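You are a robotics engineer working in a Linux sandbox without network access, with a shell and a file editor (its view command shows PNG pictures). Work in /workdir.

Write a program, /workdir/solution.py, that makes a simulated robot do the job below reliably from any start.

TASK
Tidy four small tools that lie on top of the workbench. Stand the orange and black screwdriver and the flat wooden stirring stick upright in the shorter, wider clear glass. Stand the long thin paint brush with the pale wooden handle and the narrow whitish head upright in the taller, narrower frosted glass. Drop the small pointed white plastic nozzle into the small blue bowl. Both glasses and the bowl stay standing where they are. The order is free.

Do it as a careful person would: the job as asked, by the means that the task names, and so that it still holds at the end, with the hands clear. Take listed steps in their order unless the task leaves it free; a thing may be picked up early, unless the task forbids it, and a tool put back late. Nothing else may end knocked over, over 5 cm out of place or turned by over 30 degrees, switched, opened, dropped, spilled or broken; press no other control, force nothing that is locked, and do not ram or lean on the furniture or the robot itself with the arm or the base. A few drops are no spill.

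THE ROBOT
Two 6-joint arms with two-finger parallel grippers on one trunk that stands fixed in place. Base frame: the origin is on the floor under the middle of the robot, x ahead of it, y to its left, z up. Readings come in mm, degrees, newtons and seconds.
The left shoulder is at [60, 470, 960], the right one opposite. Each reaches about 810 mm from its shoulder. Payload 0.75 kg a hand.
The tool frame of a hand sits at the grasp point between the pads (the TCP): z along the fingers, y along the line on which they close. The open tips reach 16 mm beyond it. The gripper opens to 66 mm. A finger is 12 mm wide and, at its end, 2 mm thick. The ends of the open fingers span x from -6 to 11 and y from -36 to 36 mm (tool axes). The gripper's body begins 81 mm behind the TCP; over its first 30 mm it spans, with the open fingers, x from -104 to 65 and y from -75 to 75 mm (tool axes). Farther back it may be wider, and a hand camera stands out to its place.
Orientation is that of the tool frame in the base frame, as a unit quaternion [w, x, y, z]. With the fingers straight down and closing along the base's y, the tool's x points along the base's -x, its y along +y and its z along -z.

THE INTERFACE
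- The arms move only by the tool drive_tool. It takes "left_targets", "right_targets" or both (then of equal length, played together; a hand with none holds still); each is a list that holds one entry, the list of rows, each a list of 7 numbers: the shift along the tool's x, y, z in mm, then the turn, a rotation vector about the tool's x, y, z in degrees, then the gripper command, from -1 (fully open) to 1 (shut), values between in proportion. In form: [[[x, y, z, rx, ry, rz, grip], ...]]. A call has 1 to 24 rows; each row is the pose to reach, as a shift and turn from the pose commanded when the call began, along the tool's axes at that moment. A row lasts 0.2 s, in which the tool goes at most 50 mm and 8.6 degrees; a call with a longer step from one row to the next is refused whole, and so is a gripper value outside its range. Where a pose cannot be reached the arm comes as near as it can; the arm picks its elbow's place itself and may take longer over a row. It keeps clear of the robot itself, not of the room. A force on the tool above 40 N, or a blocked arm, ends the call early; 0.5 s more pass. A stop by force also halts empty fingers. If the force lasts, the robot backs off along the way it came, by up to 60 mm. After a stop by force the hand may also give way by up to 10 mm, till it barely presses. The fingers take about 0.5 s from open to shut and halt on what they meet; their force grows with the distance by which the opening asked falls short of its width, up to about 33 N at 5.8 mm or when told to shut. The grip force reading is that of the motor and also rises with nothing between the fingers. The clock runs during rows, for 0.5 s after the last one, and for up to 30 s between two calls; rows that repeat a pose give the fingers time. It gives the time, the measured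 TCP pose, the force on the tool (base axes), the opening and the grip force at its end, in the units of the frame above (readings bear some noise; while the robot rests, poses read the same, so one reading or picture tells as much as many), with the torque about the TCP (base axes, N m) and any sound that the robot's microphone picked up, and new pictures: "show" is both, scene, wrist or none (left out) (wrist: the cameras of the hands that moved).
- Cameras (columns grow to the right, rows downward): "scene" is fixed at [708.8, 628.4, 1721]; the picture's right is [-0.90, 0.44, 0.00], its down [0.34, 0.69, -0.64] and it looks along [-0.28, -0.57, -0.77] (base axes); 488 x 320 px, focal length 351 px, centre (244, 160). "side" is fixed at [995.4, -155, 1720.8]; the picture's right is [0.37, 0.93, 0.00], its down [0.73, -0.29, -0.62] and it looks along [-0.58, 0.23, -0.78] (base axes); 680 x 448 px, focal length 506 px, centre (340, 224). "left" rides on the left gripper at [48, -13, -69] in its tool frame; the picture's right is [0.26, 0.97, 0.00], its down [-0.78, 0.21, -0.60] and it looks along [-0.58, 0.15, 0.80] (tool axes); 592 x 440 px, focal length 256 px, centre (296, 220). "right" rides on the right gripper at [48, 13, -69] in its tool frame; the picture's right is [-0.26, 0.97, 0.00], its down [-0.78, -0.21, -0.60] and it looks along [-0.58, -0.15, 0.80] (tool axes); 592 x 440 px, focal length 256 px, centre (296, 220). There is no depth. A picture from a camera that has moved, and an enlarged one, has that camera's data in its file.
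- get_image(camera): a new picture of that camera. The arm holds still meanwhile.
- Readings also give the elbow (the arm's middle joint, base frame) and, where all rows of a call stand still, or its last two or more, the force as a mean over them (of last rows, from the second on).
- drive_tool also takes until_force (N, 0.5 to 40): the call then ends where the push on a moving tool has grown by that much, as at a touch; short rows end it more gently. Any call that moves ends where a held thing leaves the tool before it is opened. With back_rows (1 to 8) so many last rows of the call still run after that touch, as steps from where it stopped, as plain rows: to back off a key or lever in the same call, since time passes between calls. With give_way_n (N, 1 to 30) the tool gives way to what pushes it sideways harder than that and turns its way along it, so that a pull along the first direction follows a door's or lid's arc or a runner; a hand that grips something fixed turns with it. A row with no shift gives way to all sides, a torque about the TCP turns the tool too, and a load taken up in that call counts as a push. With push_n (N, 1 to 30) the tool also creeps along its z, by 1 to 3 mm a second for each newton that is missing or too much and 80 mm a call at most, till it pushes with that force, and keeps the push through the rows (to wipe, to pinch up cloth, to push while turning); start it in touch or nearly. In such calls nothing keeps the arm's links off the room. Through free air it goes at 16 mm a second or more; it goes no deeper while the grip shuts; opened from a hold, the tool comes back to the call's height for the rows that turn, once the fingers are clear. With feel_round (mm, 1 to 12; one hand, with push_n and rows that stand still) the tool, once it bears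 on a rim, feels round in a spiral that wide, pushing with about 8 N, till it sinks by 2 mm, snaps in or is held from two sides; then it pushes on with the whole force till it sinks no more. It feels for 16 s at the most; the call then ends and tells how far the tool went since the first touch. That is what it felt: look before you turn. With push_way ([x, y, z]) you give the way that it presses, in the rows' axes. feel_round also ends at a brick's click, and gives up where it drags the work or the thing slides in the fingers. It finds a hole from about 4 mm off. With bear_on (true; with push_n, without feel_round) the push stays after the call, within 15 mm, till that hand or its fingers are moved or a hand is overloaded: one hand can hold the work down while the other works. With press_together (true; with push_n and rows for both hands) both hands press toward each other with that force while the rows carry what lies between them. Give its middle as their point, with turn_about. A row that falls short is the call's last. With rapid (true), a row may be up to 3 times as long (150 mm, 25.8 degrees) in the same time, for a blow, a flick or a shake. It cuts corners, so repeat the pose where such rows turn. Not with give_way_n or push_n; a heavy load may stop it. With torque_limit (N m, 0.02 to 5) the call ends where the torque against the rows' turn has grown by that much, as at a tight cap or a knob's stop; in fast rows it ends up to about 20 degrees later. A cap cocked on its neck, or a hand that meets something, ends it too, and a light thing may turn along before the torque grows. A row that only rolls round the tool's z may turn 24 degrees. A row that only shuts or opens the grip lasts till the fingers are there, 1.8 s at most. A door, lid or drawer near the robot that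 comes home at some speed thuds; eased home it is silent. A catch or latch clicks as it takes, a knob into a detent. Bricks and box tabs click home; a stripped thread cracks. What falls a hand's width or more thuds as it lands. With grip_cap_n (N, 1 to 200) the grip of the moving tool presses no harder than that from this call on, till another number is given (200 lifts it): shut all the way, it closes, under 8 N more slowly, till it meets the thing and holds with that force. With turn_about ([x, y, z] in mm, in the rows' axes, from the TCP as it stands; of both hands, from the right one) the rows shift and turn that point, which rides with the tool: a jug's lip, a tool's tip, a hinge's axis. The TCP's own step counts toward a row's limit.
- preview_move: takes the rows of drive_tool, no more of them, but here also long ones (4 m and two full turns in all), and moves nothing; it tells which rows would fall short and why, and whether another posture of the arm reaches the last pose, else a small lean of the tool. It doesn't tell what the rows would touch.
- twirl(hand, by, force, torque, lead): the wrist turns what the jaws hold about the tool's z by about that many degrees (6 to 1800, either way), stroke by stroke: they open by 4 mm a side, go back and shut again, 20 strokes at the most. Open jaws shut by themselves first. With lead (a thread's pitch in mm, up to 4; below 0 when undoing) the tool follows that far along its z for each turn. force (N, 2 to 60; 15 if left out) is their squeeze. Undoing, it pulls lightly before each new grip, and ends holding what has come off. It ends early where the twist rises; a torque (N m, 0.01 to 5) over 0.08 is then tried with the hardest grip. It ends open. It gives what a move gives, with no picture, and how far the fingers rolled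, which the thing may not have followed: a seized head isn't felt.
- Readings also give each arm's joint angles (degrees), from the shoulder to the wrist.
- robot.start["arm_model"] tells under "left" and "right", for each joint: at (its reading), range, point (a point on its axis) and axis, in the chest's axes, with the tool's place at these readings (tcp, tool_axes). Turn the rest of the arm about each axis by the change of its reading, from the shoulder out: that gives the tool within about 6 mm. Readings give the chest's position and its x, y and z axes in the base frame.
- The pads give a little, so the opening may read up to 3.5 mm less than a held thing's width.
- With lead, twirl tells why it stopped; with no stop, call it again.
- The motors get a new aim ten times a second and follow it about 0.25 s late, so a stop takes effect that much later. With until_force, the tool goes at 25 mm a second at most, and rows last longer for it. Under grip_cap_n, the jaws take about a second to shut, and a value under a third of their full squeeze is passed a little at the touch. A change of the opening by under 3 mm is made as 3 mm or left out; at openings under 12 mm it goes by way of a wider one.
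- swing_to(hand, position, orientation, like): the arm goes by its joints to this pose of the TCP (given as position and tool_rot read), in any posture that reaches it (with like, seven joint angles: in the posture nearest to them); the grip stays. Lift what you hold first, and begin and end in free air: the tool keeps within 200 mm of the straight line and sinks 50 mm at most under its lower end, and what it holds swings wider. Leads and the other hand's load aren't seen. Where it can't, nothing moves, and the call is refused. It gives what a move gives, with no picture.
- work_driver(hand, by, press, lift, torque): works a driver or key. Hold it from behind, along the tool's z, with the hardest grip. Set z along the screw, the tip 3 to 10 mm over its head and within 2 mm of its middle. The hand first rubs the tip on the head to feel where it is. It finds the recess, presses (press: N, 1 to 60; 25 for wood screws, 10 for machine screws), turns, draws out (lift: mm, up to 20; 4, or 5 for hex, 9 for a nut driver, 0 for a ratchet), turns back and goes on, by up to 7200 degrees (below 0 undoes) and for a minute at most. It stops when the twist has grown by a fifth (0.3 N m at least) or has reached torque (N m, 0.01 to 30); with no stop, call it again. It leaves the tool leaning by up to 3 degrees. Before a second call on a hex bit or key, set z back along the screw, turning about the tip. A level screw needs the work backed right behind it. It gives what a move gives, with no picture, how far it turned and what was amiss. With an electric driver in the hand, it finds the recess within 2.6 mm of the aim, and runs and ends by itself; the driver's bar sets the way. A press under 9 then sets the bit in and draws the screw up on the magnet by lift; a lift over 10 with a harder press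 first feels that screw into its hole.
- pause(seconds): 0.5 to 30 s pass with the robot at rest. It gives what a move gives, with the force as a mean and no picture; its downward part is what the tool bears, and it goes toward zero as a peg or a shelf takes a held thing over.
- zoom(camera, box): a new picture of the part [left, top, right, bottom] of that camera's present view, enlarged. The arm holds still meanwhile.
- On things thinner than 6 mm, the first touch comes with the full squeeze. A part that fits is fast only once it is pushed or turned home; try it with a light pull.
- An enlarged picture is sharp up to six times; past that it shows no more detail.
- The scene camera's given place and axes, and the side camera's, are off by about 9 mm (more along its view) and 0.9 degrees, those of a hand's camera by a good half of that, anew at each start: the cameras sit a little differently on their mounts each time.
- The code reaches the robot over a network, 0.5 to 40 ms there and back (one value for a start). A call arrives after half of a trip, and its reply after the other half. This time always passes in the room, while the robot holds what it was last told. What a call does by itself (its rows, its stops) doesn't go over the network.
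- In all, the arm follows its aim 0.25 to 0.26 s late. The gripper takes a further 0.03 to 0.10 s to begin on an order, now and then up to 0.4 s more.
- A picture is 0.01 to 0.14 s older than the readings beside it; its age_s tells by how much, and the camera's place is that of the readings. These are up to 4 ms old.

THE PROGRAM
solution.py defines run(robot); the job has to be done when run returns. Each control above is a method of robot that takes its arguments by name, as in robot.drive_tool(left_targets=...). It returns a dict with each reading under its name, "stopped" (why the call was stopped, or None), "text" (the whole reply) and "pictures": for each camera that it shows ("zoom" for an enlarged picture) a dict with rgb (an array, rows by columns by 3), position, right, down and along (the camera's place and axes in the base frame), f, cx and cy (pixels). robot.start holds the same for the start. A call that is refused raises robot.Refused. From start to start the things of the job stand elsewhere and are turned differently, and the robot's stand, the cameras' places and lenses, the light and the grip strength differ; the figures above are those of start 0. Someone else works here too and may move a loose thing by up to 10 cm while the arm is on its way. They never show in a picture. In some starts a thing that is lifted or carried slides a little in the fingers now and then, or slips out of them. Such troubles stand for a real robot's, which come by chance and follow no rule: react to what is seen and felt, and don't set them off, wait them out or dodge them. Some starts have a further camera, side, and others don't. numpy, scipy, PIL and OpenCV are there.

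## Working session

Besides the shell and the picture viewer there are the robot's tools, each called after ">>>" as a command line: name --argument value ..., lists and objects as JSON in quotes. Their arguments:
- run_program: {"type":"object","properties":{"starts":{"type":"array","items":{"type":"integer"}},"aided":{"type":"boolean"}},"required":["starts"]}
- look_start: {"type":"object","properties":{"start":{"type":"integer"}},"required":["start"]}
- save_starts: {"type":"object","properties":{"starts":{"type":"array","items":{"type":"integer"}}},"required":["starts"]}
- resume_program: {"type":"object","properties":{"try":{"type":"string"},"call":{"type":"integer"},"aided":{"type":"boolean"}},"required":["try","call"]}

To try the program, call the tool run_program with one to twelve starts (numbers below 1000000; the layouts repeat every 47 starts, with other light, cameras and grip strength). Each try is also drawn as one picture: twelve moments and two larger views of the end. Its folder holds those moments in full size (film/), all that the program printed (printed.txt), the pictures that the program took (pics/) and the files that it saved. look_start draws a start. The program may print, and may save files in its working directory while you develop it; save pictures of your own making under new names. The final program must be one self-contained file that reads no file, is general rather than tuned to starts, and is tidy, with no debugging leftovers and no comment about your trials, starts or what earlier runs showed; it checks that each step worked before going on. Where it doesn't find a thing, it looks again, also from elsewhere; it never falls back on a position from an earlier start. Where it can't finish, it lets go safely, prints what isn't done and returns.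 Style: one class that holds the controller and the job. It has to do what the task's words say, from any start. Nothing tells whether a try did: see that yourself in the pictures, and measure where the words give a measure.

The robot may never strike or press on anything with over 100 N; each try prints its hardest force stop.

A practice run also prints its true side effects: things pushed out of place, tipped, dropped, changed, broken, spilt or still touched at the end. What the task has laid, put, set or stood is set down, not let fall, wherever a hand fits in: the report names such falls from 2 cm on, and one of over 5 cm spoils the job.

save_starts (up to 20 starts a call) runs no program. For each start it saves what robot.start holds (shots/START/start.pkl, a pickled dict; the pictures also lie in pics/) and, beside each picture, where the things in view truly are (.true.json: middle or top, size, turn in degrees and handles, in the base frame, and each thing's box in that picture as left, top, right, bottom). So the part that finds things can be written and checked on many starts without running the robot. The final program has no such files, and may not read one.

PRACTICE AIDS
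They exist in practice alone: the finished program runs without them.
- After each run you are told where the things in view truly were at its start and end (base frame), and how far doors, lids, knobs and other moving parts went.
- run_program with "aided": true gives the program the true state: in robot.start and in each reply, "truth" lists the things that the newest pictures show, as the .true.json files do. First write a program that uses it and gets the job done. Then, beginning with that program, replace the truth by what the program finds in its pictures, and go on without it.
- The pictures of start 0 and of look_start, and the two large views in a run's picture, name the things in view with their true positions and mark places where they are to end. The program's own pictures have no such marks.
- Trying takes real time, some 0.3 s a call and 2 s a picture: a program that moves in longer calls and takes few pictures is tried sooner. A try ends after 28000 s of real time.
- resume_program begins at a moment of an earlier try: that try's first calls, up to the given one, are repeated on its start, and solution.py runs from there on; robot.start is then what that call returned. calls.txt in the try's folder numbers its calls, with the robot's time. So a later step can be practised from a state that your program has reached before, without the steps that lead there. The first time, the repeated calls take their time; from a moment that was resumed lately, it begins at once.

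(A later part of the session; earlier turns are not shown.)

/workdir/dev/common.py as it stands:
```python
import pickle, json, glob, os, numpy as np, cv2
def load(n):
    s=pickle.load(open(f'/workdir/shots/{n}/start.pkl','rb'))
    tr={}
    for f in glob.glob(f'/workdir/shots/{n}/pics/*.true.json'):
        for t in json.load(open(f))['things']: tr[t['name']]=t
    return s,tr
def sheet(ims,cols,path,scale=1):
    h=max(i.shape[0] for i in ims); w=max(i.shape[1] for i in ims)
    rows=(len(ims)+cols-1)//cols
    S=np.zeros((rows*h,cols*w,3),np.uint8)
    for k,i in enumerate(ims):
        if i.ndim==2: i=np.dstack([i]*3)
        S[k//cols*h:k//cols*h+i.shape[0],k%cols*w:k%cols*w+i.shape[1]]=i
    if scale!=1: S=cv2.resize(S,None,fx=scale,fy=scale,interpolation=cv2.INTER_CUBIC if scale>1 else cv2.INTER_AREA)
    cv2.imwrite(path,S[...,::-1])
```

View /workdir/dev/side0.png

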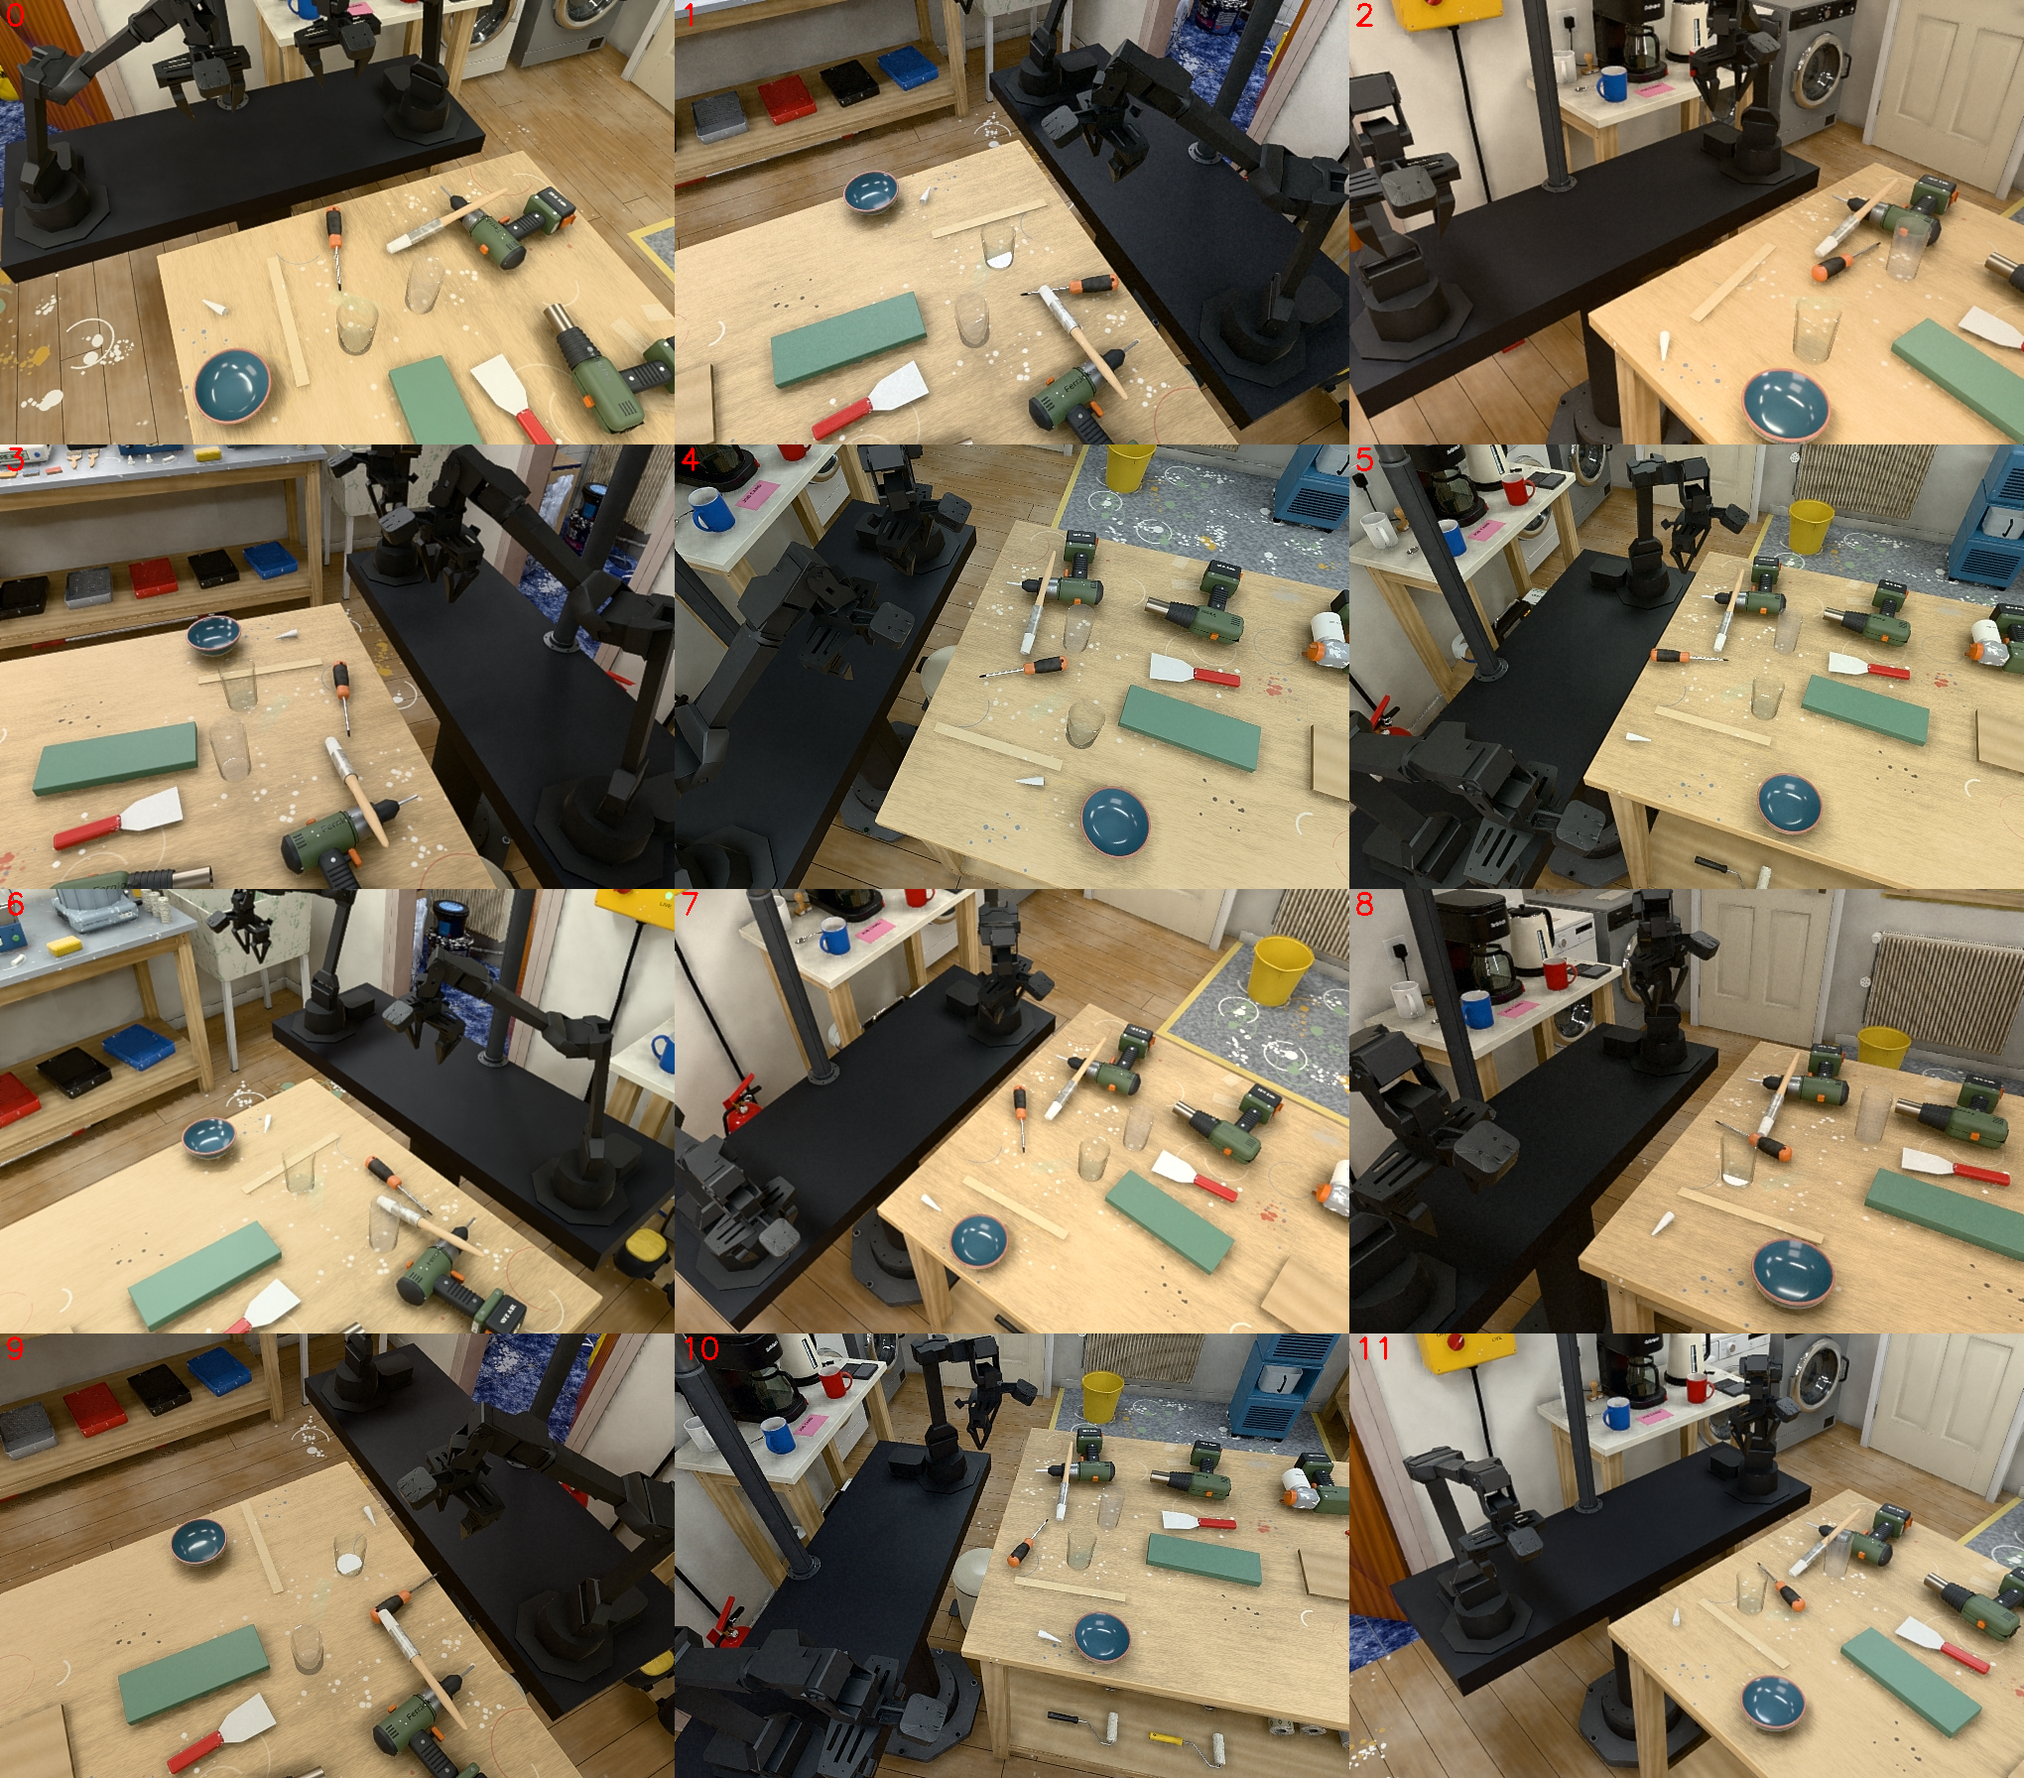

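View /workdir/dev/scene0.png

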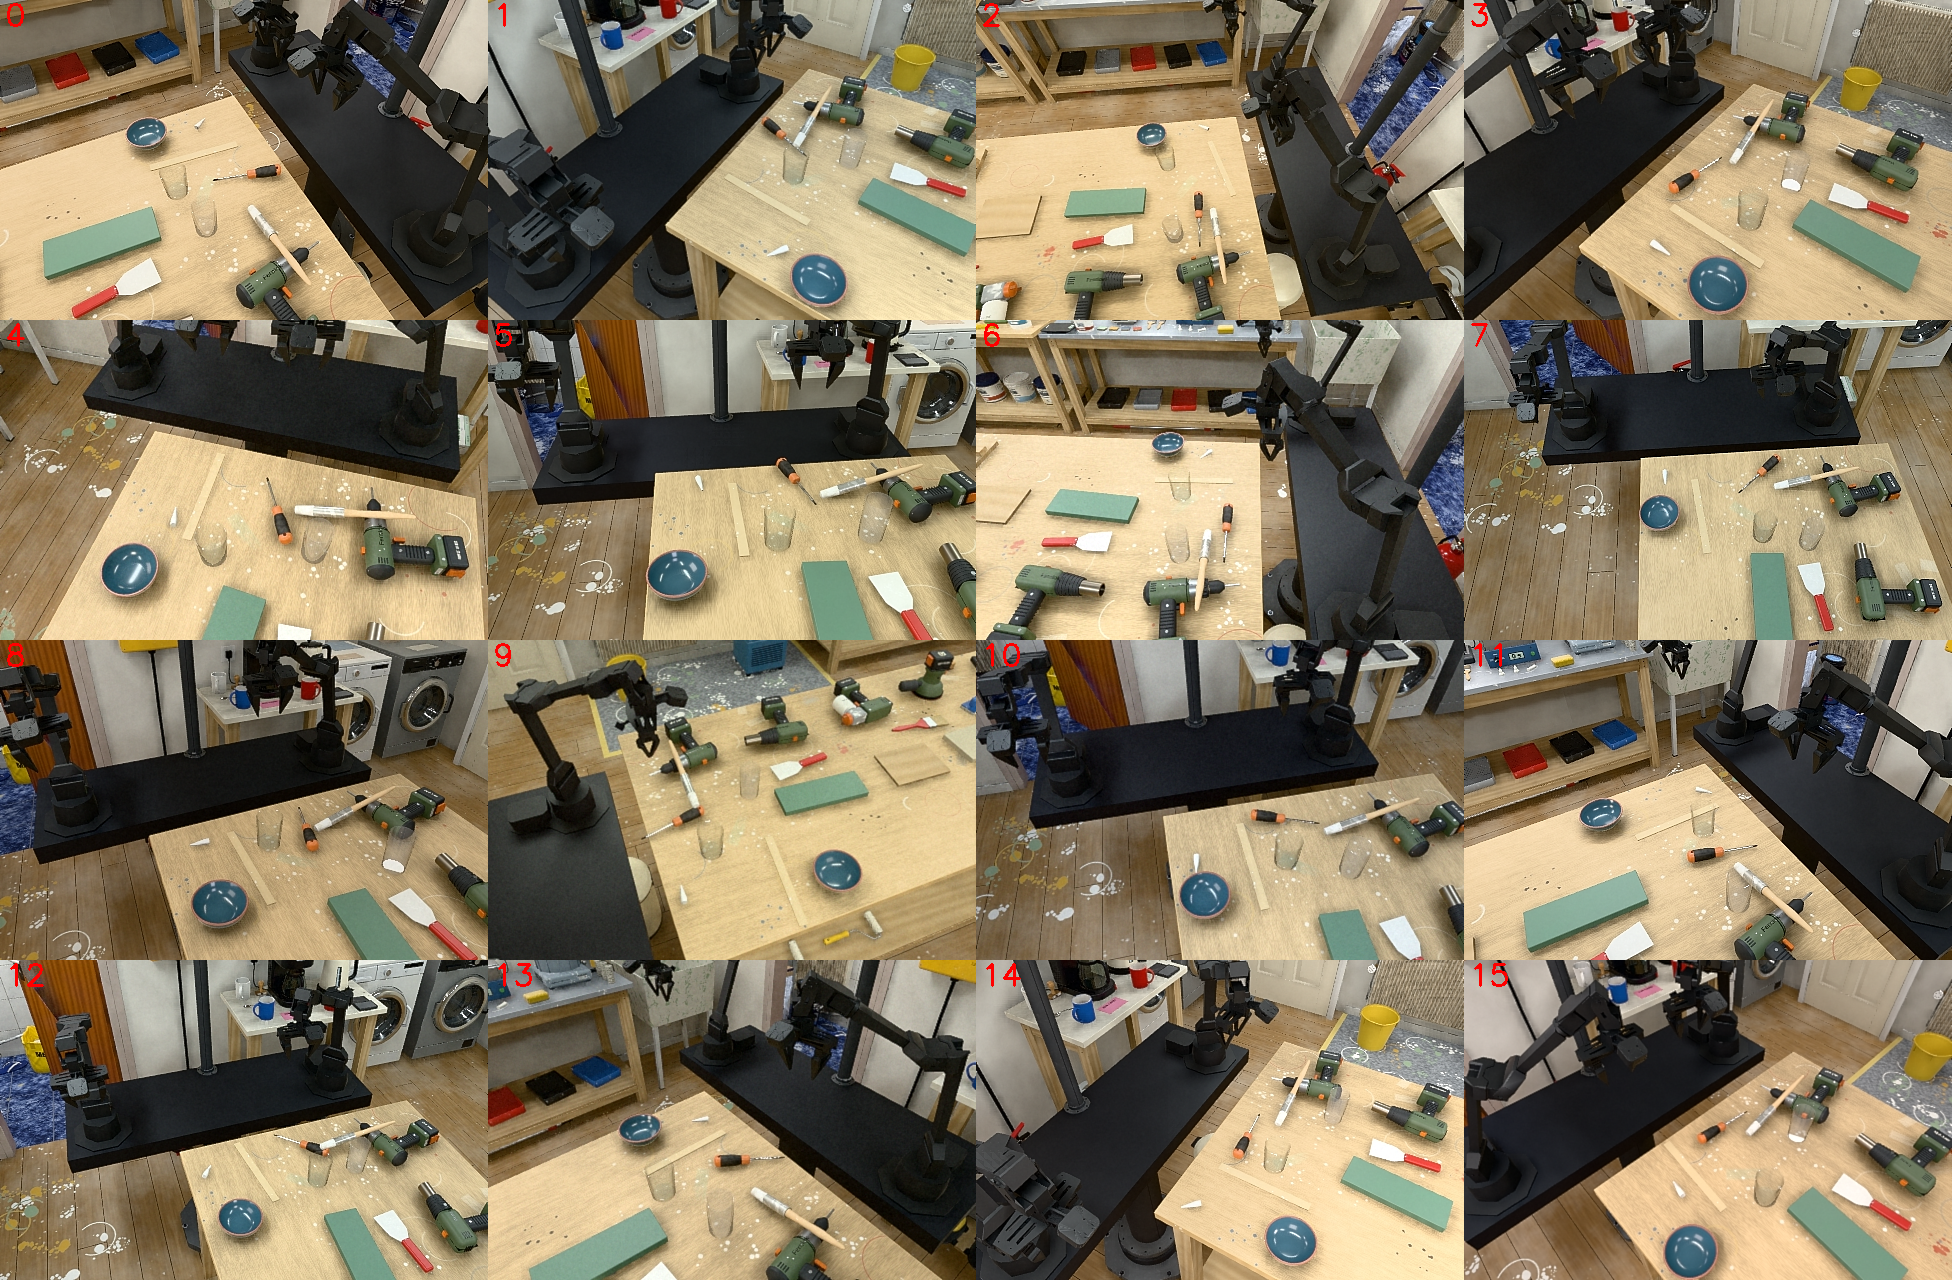

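```bash
cd /workdir; cat > solution.py <<'E'
import numpy as np, pickle, time, os
from scipy.spatial.transform import Rotation as Rot
def quat(R):
    x,y,z,w=Rot.from_matrix(R).as_quat(); return [w,x,y,z]
def mat(q): return Rot.from_quat([q[1],q[2],q[3],q[0]]).as_matrix()
def frame(z,mx):
    z=np.array(z,float); z/=np.linalg.norm(z); x=-np.array(mx,float); x-=z*(x@z); x/=np.linalg.norm(x)
    return np.column_stack([x,np.cross(z,x),z])
def run(robot):
    print(os.getcwd(), [a for a in dir(robot) if not a.startswith('_')])
    log=[('start',{},robot.start)]
    def call(name,**k):
        t=time.time()
        try: r=getattr(robot,name)(**k)
        except robot.Refused as e:
            print(name,'refused',e); return None
        log.append((name,k,r)); print('##',name,{a:b for a,b in k.items() if 'targets' not in a},round(time.time()-t,2)); 
        return r
    st=dict(robot.start)
    def go(h,p,R,g=-1):
        p0=np.array(st[h+'_position']);R0=mat(st[h+'_tool_rot'])
        d=R0.T@(np.array(p)-p0); w=Rot.from_matrix(R0.T@R).as_rotvec(degrees=True)
        n=int(max(np.linalg.norm(d)/30,np.linalg.norm(w)/6,1))+1
        rows=[[*(d*k/n),*(w*k/n),g] for k in range(1,n+1)]
        r=call('drive_tool',**{h+'_targets':[np.array(rows).tolist()]}); st.update(r)
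        print(h,'err',(np.array(r[h+'_position'])-p).round(1),Rot.from_matrix(mat(r[h+'_tool_rot'])@R.T).as_rotvec(degrees=True).round(2),r[h+'_force'],r[h+'_joint angles'],r['t'])
        return r
    r=call('zoom',camera='scene',box=[100,90,344,250]); print(r['text']); print({k:(v.shape if k=='rgb' else v) for k,v in r['pictures']['zoom'].items()}, list(r))
    r=call('zoom',camera='scene',box=[150,150,240,240]); print({k:(v.shape if k=='rgb' else v) for k,v in r['pictures']['zoom'].items()})
    r=call('zoom',camera='side',box=[250,200,470,400]); print({k:(v.shape if k=='rgb' else v) for k,v in r['pictures']['zoom'].items()})
    r=call('zoom',camera='left',box=[0,0,592,440]); print({k:(v.shape if k=='rgb' else v) for k,v in r['pictures']['zoom'].items()})
    r=go('left',[400,200,1150],frame([0,0,-1],[1,0,0])); print(r['text'])
    r=call('get_image',camera='left'); print(r['text'],list(r))
    call('zoom',camera='left',box=[150,120,450,340])
    go('left',[450,180,1100],frame([0,0,-1],[1,-.3,0])); call('get_image',camera='left')
    call('zoom',camera='left',box=[150,120,450,340])
    go('left',[450,180,1100],frame([0,0,-1],[1,-.3,0]),0.25); call('get_image',camera='left')
    go('left',[450,180,1100],frame([0,0,-1],[1,-.3,0]),1); call('get_image',camera='left')
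    go('right',[400,-150,1150],frame([0,0,-1],[1,0,0])); call('get_image',camera='right')
    go('right',[420,-100,1000],frame([0.3,0,-1],[1,0,0])); call('get_image',camera='right')
    go('right',[450,-70,950],frame([0.3,0,-1],[1,0,0])); call('get_image',camera='right')
    call('zoom',camera='side',box=[150,100,470,400])
    r=call('preview_move',left_targets=[[[0,0,-50,0,0,0,0],[-500,0,-50,0,0,0,0]]]); print(r['text'],list(r))
    pickle.dump(log,open('log.pkl','wb'))
E
```

```text
(no output)
```

>>> run_program --starts '[0]' --aided true

```text
start 0: the program ran to its end; ended at 9 s after 22 calls; force stops 0; side effects: none; picture: runs/003_start0/film.png
truly, at the start (base frame, mm): sash brush middle [459.0, 310.0, 922.0], turned -178.0 degrees; frosted glass middle [596.0, 179.0, 938.0], turned -77.0 degrees; cross screwdriver middle [423.0, 73.0, 895.0], turned -17.0 degrees; drinking glass middle [626.0, 32.0, 929.0], turned 174.0 degrees; stirring stick middle [533.0, -71.0, 882.0], turned 175.0 degrees; cartridge nozzle middle [464.0, -194.0, 887.0], turned -143.0 degrees; small bowl middle [643.0, -196.0, 902.0], turned 175.0 degrees; cordless driver bit middle [420.0, 362.0, 908.0], turned to -0.5 degrees (shut 0.0, open 360.0); cordless driver direction switch middle [546.0, 348.0, 907.0], slid to 0.0 (shut 0.0, open 14.0)
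truly, at the end (base frame, mm): sash brush middle [459.0, 310.0, 922.0], turned -178.0 degrees; frosted glass middle [596.0, 179.0, 938.0], turned -77.0 degrees; cross screwdriver middle [423.0, 73.0, 895.0], turned -17.0 degrees; drinking glass middle [626.0, 32.0, 929.0], turned 174.0 degrees; stirring stick middle [533.0, -71.0, 882.0], turned 175.0 degrees; cartridge nozzle middle [464.0, -194.0, 887.0], turned -143.0 degrees; small bowl middle [643.0, -196.0, 902.0], turned 175.0 degrees; cordless driver bit middle [420.0, 362.0, 908.0], turned to -0.5 degrees (shut 0.0, open 360.0); cordless driver direction switch middle [546.0, 348.0, 907.0], slid to 0.0 (shut 0.0, open 14.0); cordless driver middle [509.0, 435.0, 909.0], turned -170.0 degrees; cordless driver trigger middle [497.0, 426.0, 909.0], slid to -0.0 (shut 0.0, open 8.0); battery pack A middle [507.0, 543.0, 911.0], turned -170.0 degrees; battery pack A latch middle [547.0, 553.0, 911.0], turned to 0.0 degrees (shut 0.0, open 60.0); painted skirting piece middle [850.0, 100.0, 891.0], turned 176.0 degrees
truly, parts that move: cordless driver bit turns from 0 (shut) to 360 (open) degrees: -0.5 at the start, -0.5 to -0.5 on the way, -0.5 at the end; cordless driver direction switch slides from 0 (shut) to 14 (open) mm: 0 at the start, 0 to 0 on the way, 0 at the end; cordless driver trigger slides from 0 (shut) to 8 (open) mm: -0 at the start, -0 to -0 on the way, -0 at the end; battery pack A latch turns from 0 (shut) to 60 (open) degrees: 0 at the start, 0 to 0 on the way, 0 at the end
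0.04, 'rgb': (440, 592, 3)}
## drive_tool {} 2.27
left err [-2.4  0.9  1.5] [-0.34  0.    0.23] [-18.5, 15.2, -18.8] [38.4, 20.6, 0.0, 43.4, 0.4, 115.7, 38.7] 1.8
t: 1.8
left_position: [397.6, 200.9, 1151.5]
left_tool_rot: [0.0, -0.002, 1.0, -0.003]
left_force: [-18.5, 15.2, -18.8]
left_ft_torque: [-0.2, -0.4, 0.09]
left_gripper_width: 66.1
left_finger_force: 0.1
left_joint angles: [38.4, 20.6, 0.0, 43.4, 0.4, 115.7, 38.7]
left_elbow: [186.0, 370.0, 1220.0]
right_position: [269.7, -106.8, 1182.7]
right_tool_rot: [-0.004, -0.002, 1.0, -0.006]
right_force: [-9.8, -16.8, -17.2]
right_ft_torque: [0.24, -0.2, -0.08]
right_gripper_width: 66.1
right_finger_force: 0.1
right_joint angles: [60.0, 24.1, 0.0, 30.8, 0.0, 125.9, 59.8]
right_elbow: [148.0, -317.0, 1210.0]
left joints allow a turn about the tool's z of: [210.0, -130.0]
chest position: [-0.1, 0.1, 959.9]
chest axes: [[1.0, 0.0, 0.0], [0.0, 1.0, 0.0], [0.0, 0.0, 1.0]]
## get_image {'camera': 'left'} 0.46
taken ['stopped', 'text', 'taken', 'truth', 'pictures']
## zoom {'camera': 'left', 'box': [150, 120, 450, 340]} 0.45
## drive_tool {} 1.38
left err [-1.2  1.  -0.8] [0.1  0.68 0.02] [-22.6, 16.4, -14.3] [36.5, 32.2, 0.0, 34.9, 0.3, 113.6, 19.9] 3.0
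## get_image {'camera': 'left'} 0.46
## zoom {'camera': 'left', 'box': [150, 120, 450, 340]} 0.35
## drive_tool {} 1.2
left err [1.9 0.  0.5] [-0.15 -0.21 -0.32] [-22.0, 16.8, -15.7] [36.5, 32.5, 0.0, 34.1, 0.0, 113.3, 19.5] 3.9
## get_image {'camera': 'left'} 0.46
## drive_tool {} 1.09
left err [ 2.4 -0.3  0.4] [-0.05 -0.34 -0.32] [6.8, -3.3, 7.8] [36.5, 32.6, 0.0, 33.9, -0.1, 113.3, 19.5] 4.8
## get_image {'camera': 'left'} 0.44
## drive_tool {} 2.12
right err [-10.2   1.3   2.5] [ 0.34 -0.23 -0.11] [-14.0, -11.8, -10.4] [44.2, 33.6, 0.0, 20.6, 0.2, 125.5, 44.4] 6.5
## get_image {'camera': 'right'} 0.62
## drive_tool {} 2.33
right err [ 1.3  0.6 -1.7] [-0.24  0.37  0.08] [5.1, 5.8, 5.9] [50.5, 25.1, 0.0, 68.1, -12.9, 76.8, 52.2] 8.2
## get_image {'camera': 'right'} 0.76
## drive_tool {} 1.83
right err [-5.3 -1.   0.7] [0.06 0.26 0.36] [-14.3, -15.9, -3.1] [50.5, 34.3, 0.0, 61.9, -13.1, 73.6, 52.7] 9.4
## get_image {'camera': 'right'} 0.45
## zoom {'camera': 'side', 'box': [150, 100, 470, 400]} 0.43
## preview_move {} 0.14
left hand would fall short: row 1, 2 (row 1: joint 5 at its end (1 is at the shoulder); short by 28.0 mm and 0.0 degrees; no clear posture reaches the last pose from here) ['stopped', 'text', 'left hand would fall short', 'truth', 'pictures']
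```

```bash
cd /workdir; ls runs/003_start0 runs/003_start0/pics; head -40 runs/003_start0/printed.txt | cut -c1-400; cat runs/003_start0/calls.txt | cut -c1-150|head; cd dev; python3 -c "
from common import *
log=pickle.load(open('../runs/003_start0/log.pkl','rb'))
ims=[p['rgb'] for n,k,r in log[1:] for p in r['pictures'].values()]
print([i.shape for i in ims])
sheet(ims[:3]+ims[-1:],2,'a.png'); sheet(ims[3:-1],3,'b.png')
"
```

```text
runs/003_start0:
calls.txt
film
film.png
log.pkl
pics
printed.txt
solution.py

runs/003_start0/pics:
000_left.json
000_left.png
000_right.json
000_right.png
000_scene.json
000_scene.png
000_side.json
000_side.png
001_zoom.json
001_zoom.png
002_zoom.json
002_zoom.png
003_zoom.json
003_zoom.png
004_zoom.json
004_zoom.png
006_left.json
006_left.png
007_zoom.json
007_zoom.png
009_left.json
009_left.png
010_zoom.json
010_zoom.png
012_left.json
012_left.png
014_left.json
014_left.png
017_right.json
017_right.png
019_right.json
019_right.png
021_right.json
021_right.png
022_zoom.json
022_zoom.png
/workdir/runs/003_start0 ['Refused', 'start']
## zoom {'camera': 'scene', 'box': [100, 90, 344, 250]} 0.68
2.00 times; it has an f, cx and cy of its own
{'position': array([ 708.8,  628.4, 1721. ]), 'right': array([-0.8977,  0.4406,  0.    ]), 'down': array([ 0.3398,  0.6924, -0.6365]), 'along': array([-0.2804, -0.5714, -0.7713]), 'f': 702.7, 'cx': 288.0, 'cy': 140.0, 'age_s': 0.038, 'rgb': (320, 488, 3)} ['stopped', 'text', '2.00 times; it has an f, cx and cy of its own', 'truth', 'pictures']
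## zoom {'camera': 'scene', 'box': [150, 150, 240, 240]} 0.4
{'position': array([ 708.8,  628.4, 1721. ]), 'right': array([-0.8977,  0.4406,  0.    ]), 'down': array([ 0.3398,  0.6924, -0.6365]), 'along': array([-0.2804, -0.5714, -0.7713]), 'f': 1249.3, 'cx': 418.2, 'cy': 35.6, 'age_s': 0.025, 'rgb': (320, 488, 3)}
## zoom {'camera': 'side', 'box': [250, 200, 470, 400]} 0.81
{'position': array([ 995.4, -155. , 1720.8]), 'right': array([0.37 , 0.929, 0.   ]), 'down': array([ 0.7255, -0.289 , -0.6246]), 'along': array([-0.5803,  0.2311, -0.7809]), 'f': 1134.2, 'cx': 295.2, 'cy': 53.8, 'age_s': 0.053, 'rgb': (448, 680, 3)}
## zoom {'camera': 'left', 'box': [0, 0, 592, 440]} 0.45
{'position': array([ 203.9,  131.4, 1250.9]), 'right': array([-0.2559,  0.9666,  0.0125]), 'down': array([0.7781, 0.1983, 0.5961]), 'along': array([ 0.5737,  0.1623, -0.8028]), 'f': 256.3, 'cx': 296.0, 'cy': 220.0, 'age_s': 0.04, 'rgb': (440, 592, 3)}
## drive_tool {} 2.27
left err [-2.4  0.9  1.5] [-0.34  0.    0.23] [-18.5, 15.2, -18.8] [38.4, 20.6, 0.0, 43.4, 0.4, 115.7, 38.7] 1.8
t: 1.8
left_position: [397.6, 200.9, 1151.5]
left_tool_rot: [0.0, -0.002, 1.0, -0.003]
left_force: [-18.5, 15.2, -18.8]
left_ft_torque: [-0.2, -0.4, 0.09]
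left_gripper_width: 66.1
left_finger_force: 0.1
left_joint angles: [38.4, 20.6, 0.0, 43.4, 0.4, 115.7, 38.7]
left_elbow: [186.0, 370.0, 1220.0]
right_position: [269.7, -106.8, 1182.7]
right_tool_rot: [-0.004, -0.002, 1.0, -0.006]
right_force: [-9.8, -16.8, -17.2]
right_ft_torque: [0.24, -0.2, -0.08]
right_gripper_width: 66.1
right_finger_force: 0.1
right_joint angles: [60.0, 24.1, 0.0, 30.8, 0.0, 125.9, 59.8]
right_elbow: [148.0, -317.0, 1210.0]
left joints allow a turn about the tool's z of: [210.0, -130.0]
chest position: [-0.1, 0.1, 959.9]
chest axes: [[1.0, 0.0, 0.0], [0.0, 1.0, 0.0], [0.0, 0.0, 1.0]]
## get_image {'camera': 'left'} 0.46
taken ['stopped', 'text', 'taken', 'truth', 'pictures']
## zoom {'camera': 'left', 'box': [150, 120, 450, 340]} 0.45
## drive_tool {} 1.38
left err [-1.2  1.  -0.8] [0.1  0.68 0.02] [-22.6, 16.4, -14.3] [36.5, 32.2, 0.0, 34.9, 0.3, 113.6, 19.9] 3.0
## get_image {'camera': 'left'} 0.46
## zoom {'camera': 'left', 'box': [150, 120, 450, 340]} 0.35
## drive_tool {} 1.2
1 0.0 s zoom
2 0.1 s zoom
3 0.1 s zoom
4 0.1 s zoom
5 1.8 s drive_tool
6 1.8 s get_image
7 1.8 s zoom
8 3.0 s drive_tool
9 3.0 s get_image
10 3.0 s zoom
[(320, 488, 3), (320, 488, 3), (448, 680, 3), (440, 592, 3), (440, 592, 3), (440, 592, 3), (440, 592, 3), (440, 592, 3), (440, 592, 3), (440, 592, 3), (440, 592, 3), (440, 592, 3), (440, 592, 3), (448, 680, 3)]
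```

View /workdir/dev/a.png

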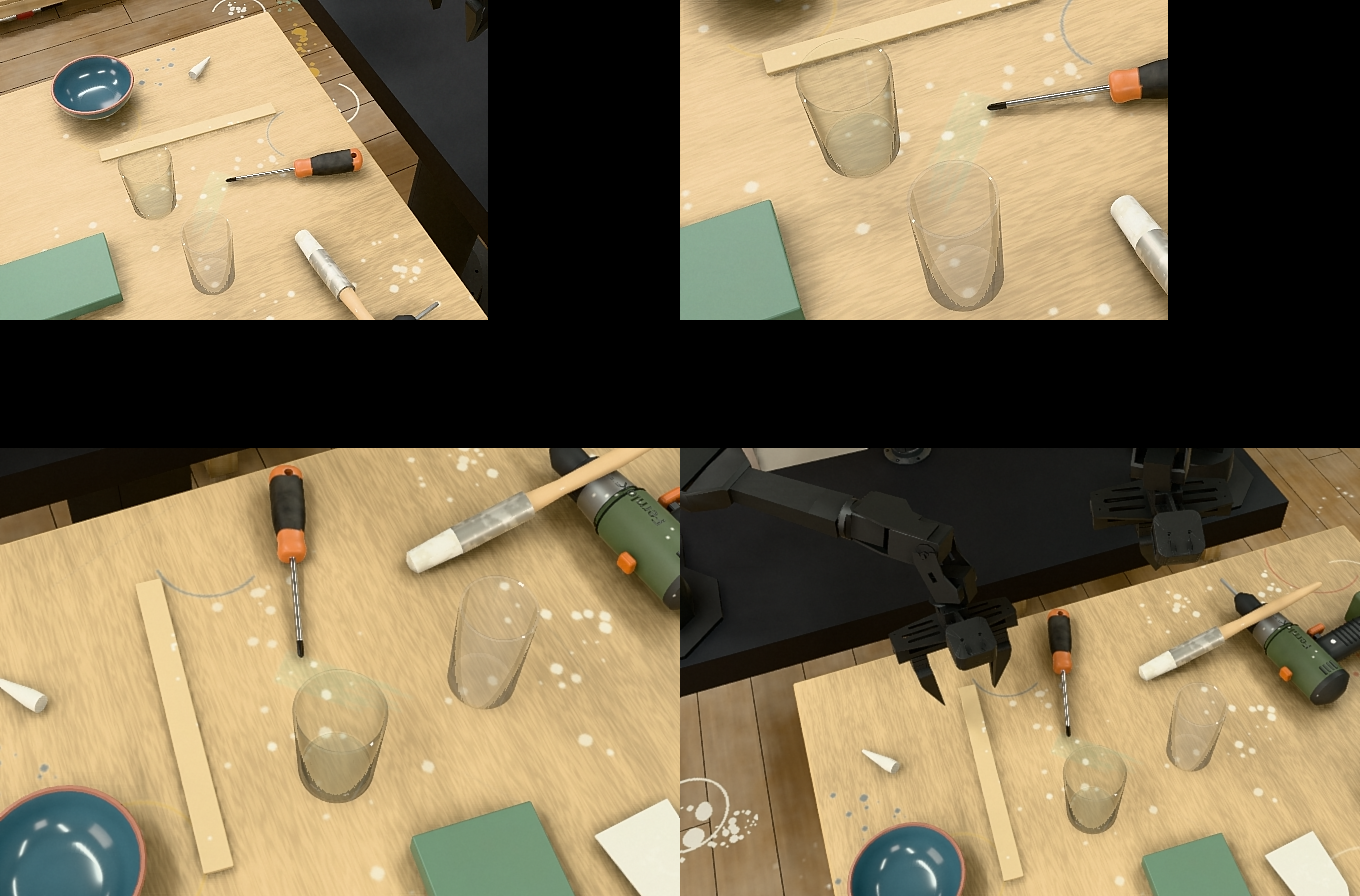

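View /workdir/dev/b.png

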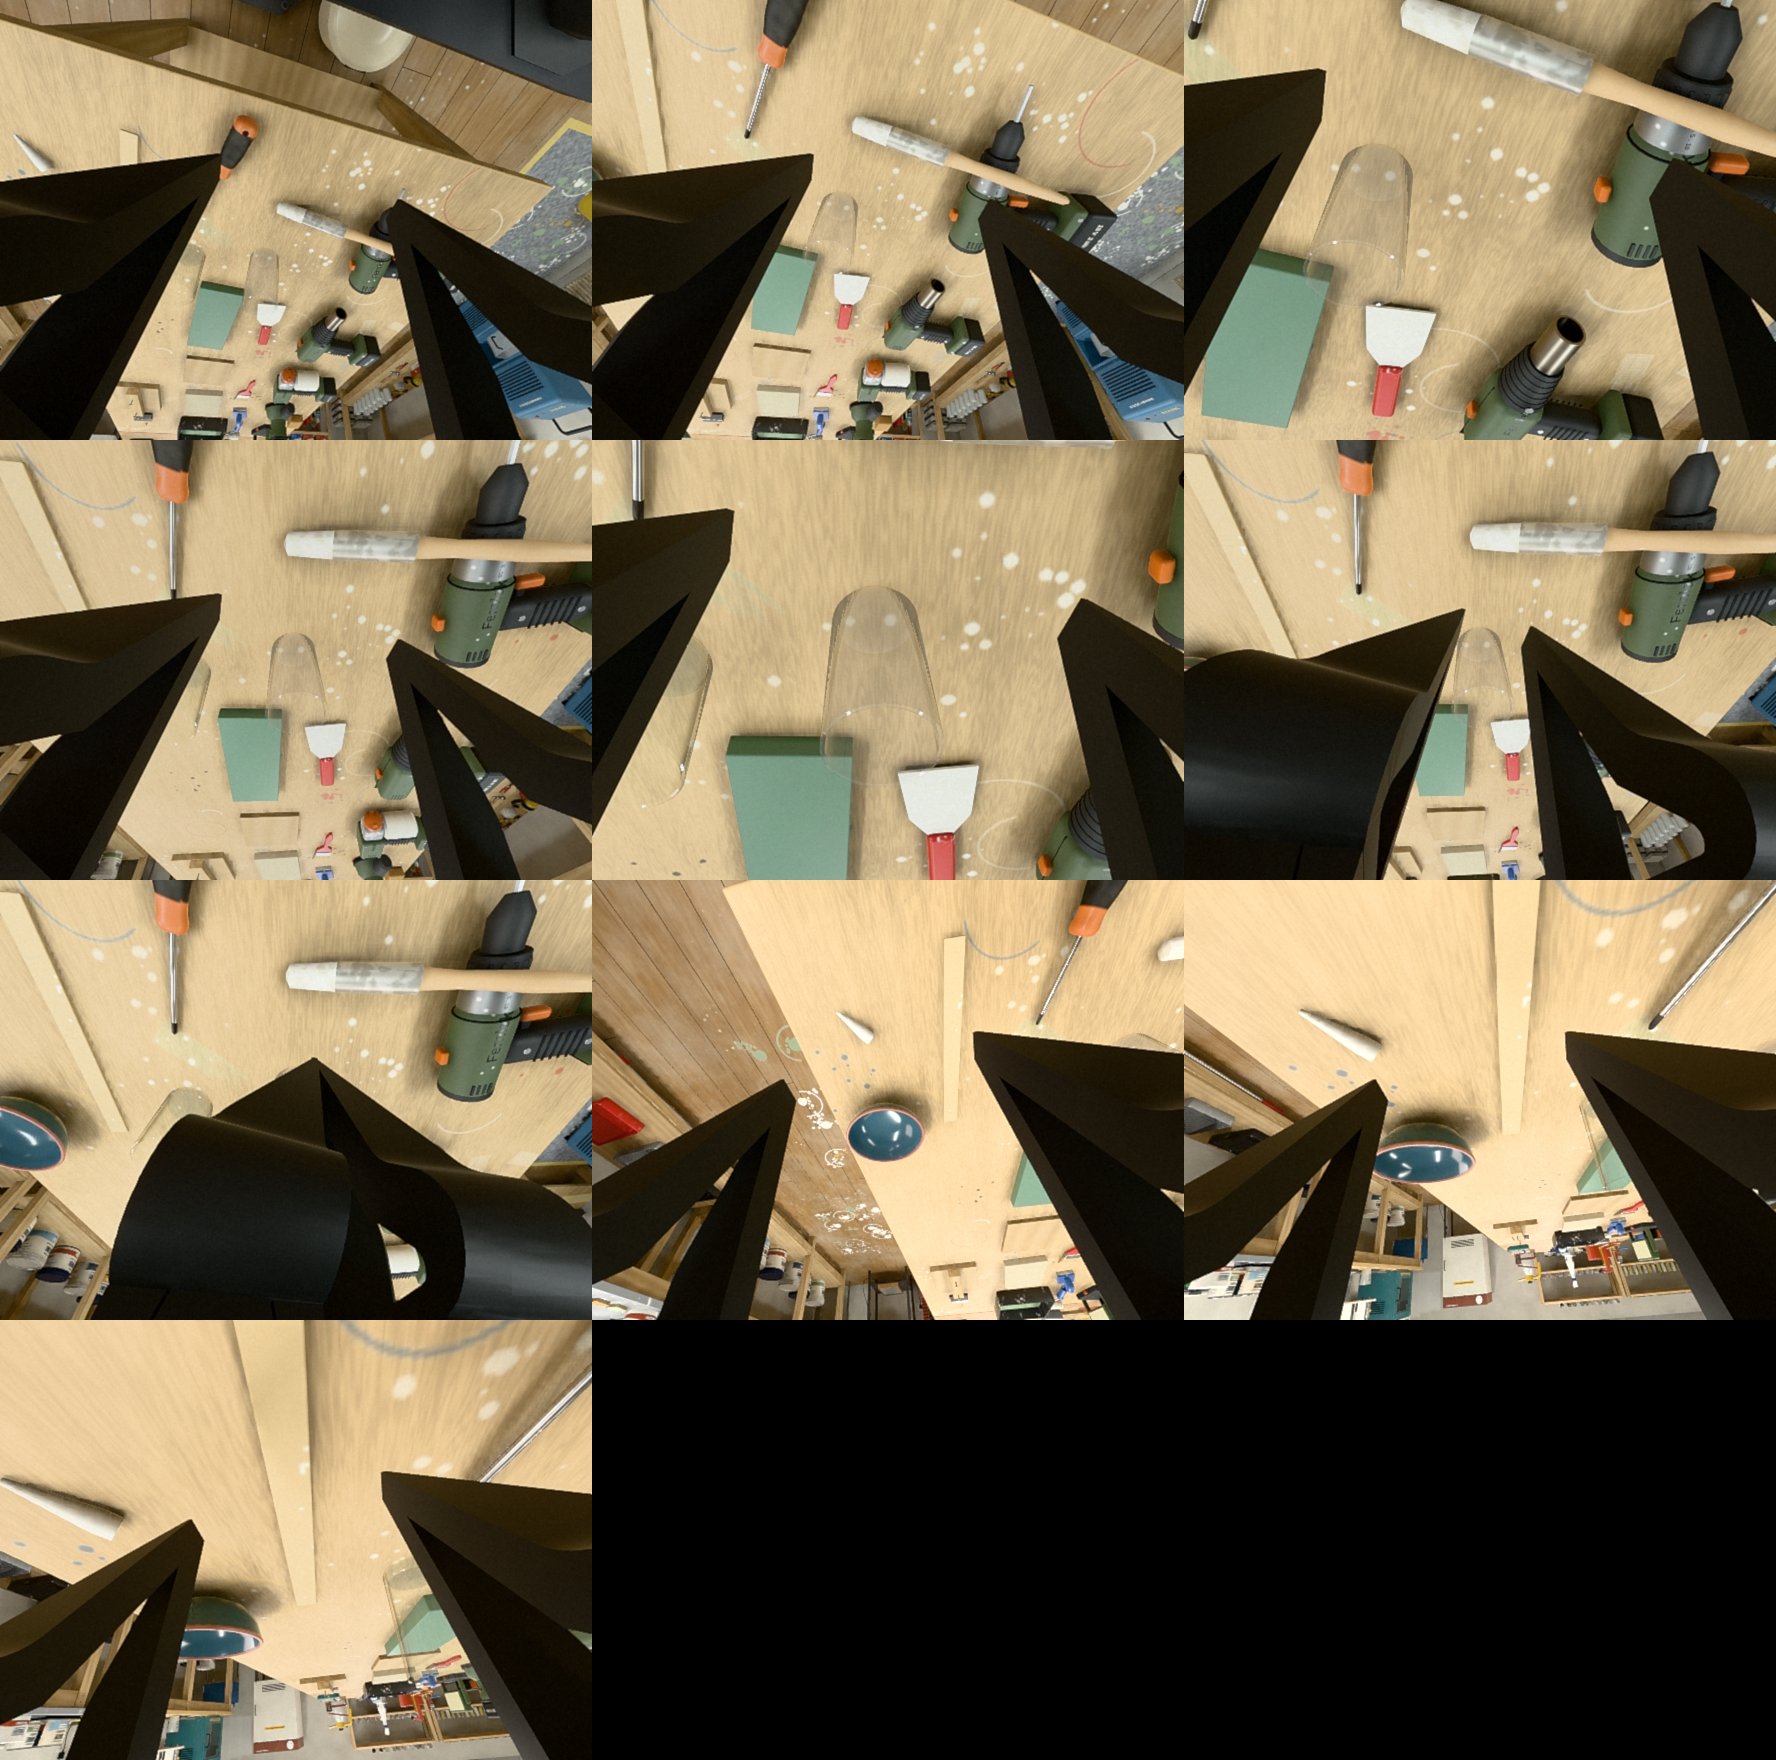

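```bash
cd /workdir/dev; cat > reg0.py <<'E'
from common import *
from scipy.spatial.transform import Rotation as Rot
from scipy.optimize import least_squares
import time
Z=880.
def mk(p):
    R=np.column_stack([p['right'],p['down'],p['along']]); u,_,vt=np.linalg.svd(R)
    return dict(rgb=p['rgb'],R=u@vt,p=np.array(p['position'],float),f=p['f'],c=np.array([p['cx']-.5,p['cy']-.5]))
def proj(v,X):
    q=(X-v['p'])@v['R']; return q[...,:2]/q[...,2:]*v['f']+v['c'], q[...,2]
def ground(v,u,z=Z):
    d=np.concatenate([(u-v['c'])/v['f'],np.ones(u.shape[:-1]+(1,))],-1)@v['R'].T
    return v['p']+d*((z-v['p'][2])/d[...,2:])
X0,Y0,NX,NY=200,-350,700,950
G=np.stack([*np.meshgrid(X0+np.arange(NX),Y0+np.arange(NY),indexing='ij'),np.full((NX,NY),Z)],-1)
def ortho(v):
    u,d=proj(v,G); u=u.astype(np.float32); u[d<10]=-10
    im=cv2.remap(v['rgb'],u[...,0],u[...,1],cv2.INTER_LINEAR)
    return im
if __name__=='__main__':
    log=pickle.load(open('../runs/003_start0/log.pkl','rb'))
    vs=[mk(p) for n,k,r in log[1:] for p in r['pictures'].values()]
    ims=[ortho(vs[i]) for i in (0,2,4,6,10,12)]
    def hp(im):
        g=np.log(im[...,1].astype(np.float32)+im[...,2]+10)
        return np.clip(128+(cv2.GaussianBlur(g,(0,0),.8)-cv2.GaussianBlur(g,(0,0),4))*2500,0,255).astype(np.uint8)
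    sheet([hp(i)[50:600,100:750] for i in ims],3,'a.png')
E
python3 reg0.py
```

```text
(no output)
```

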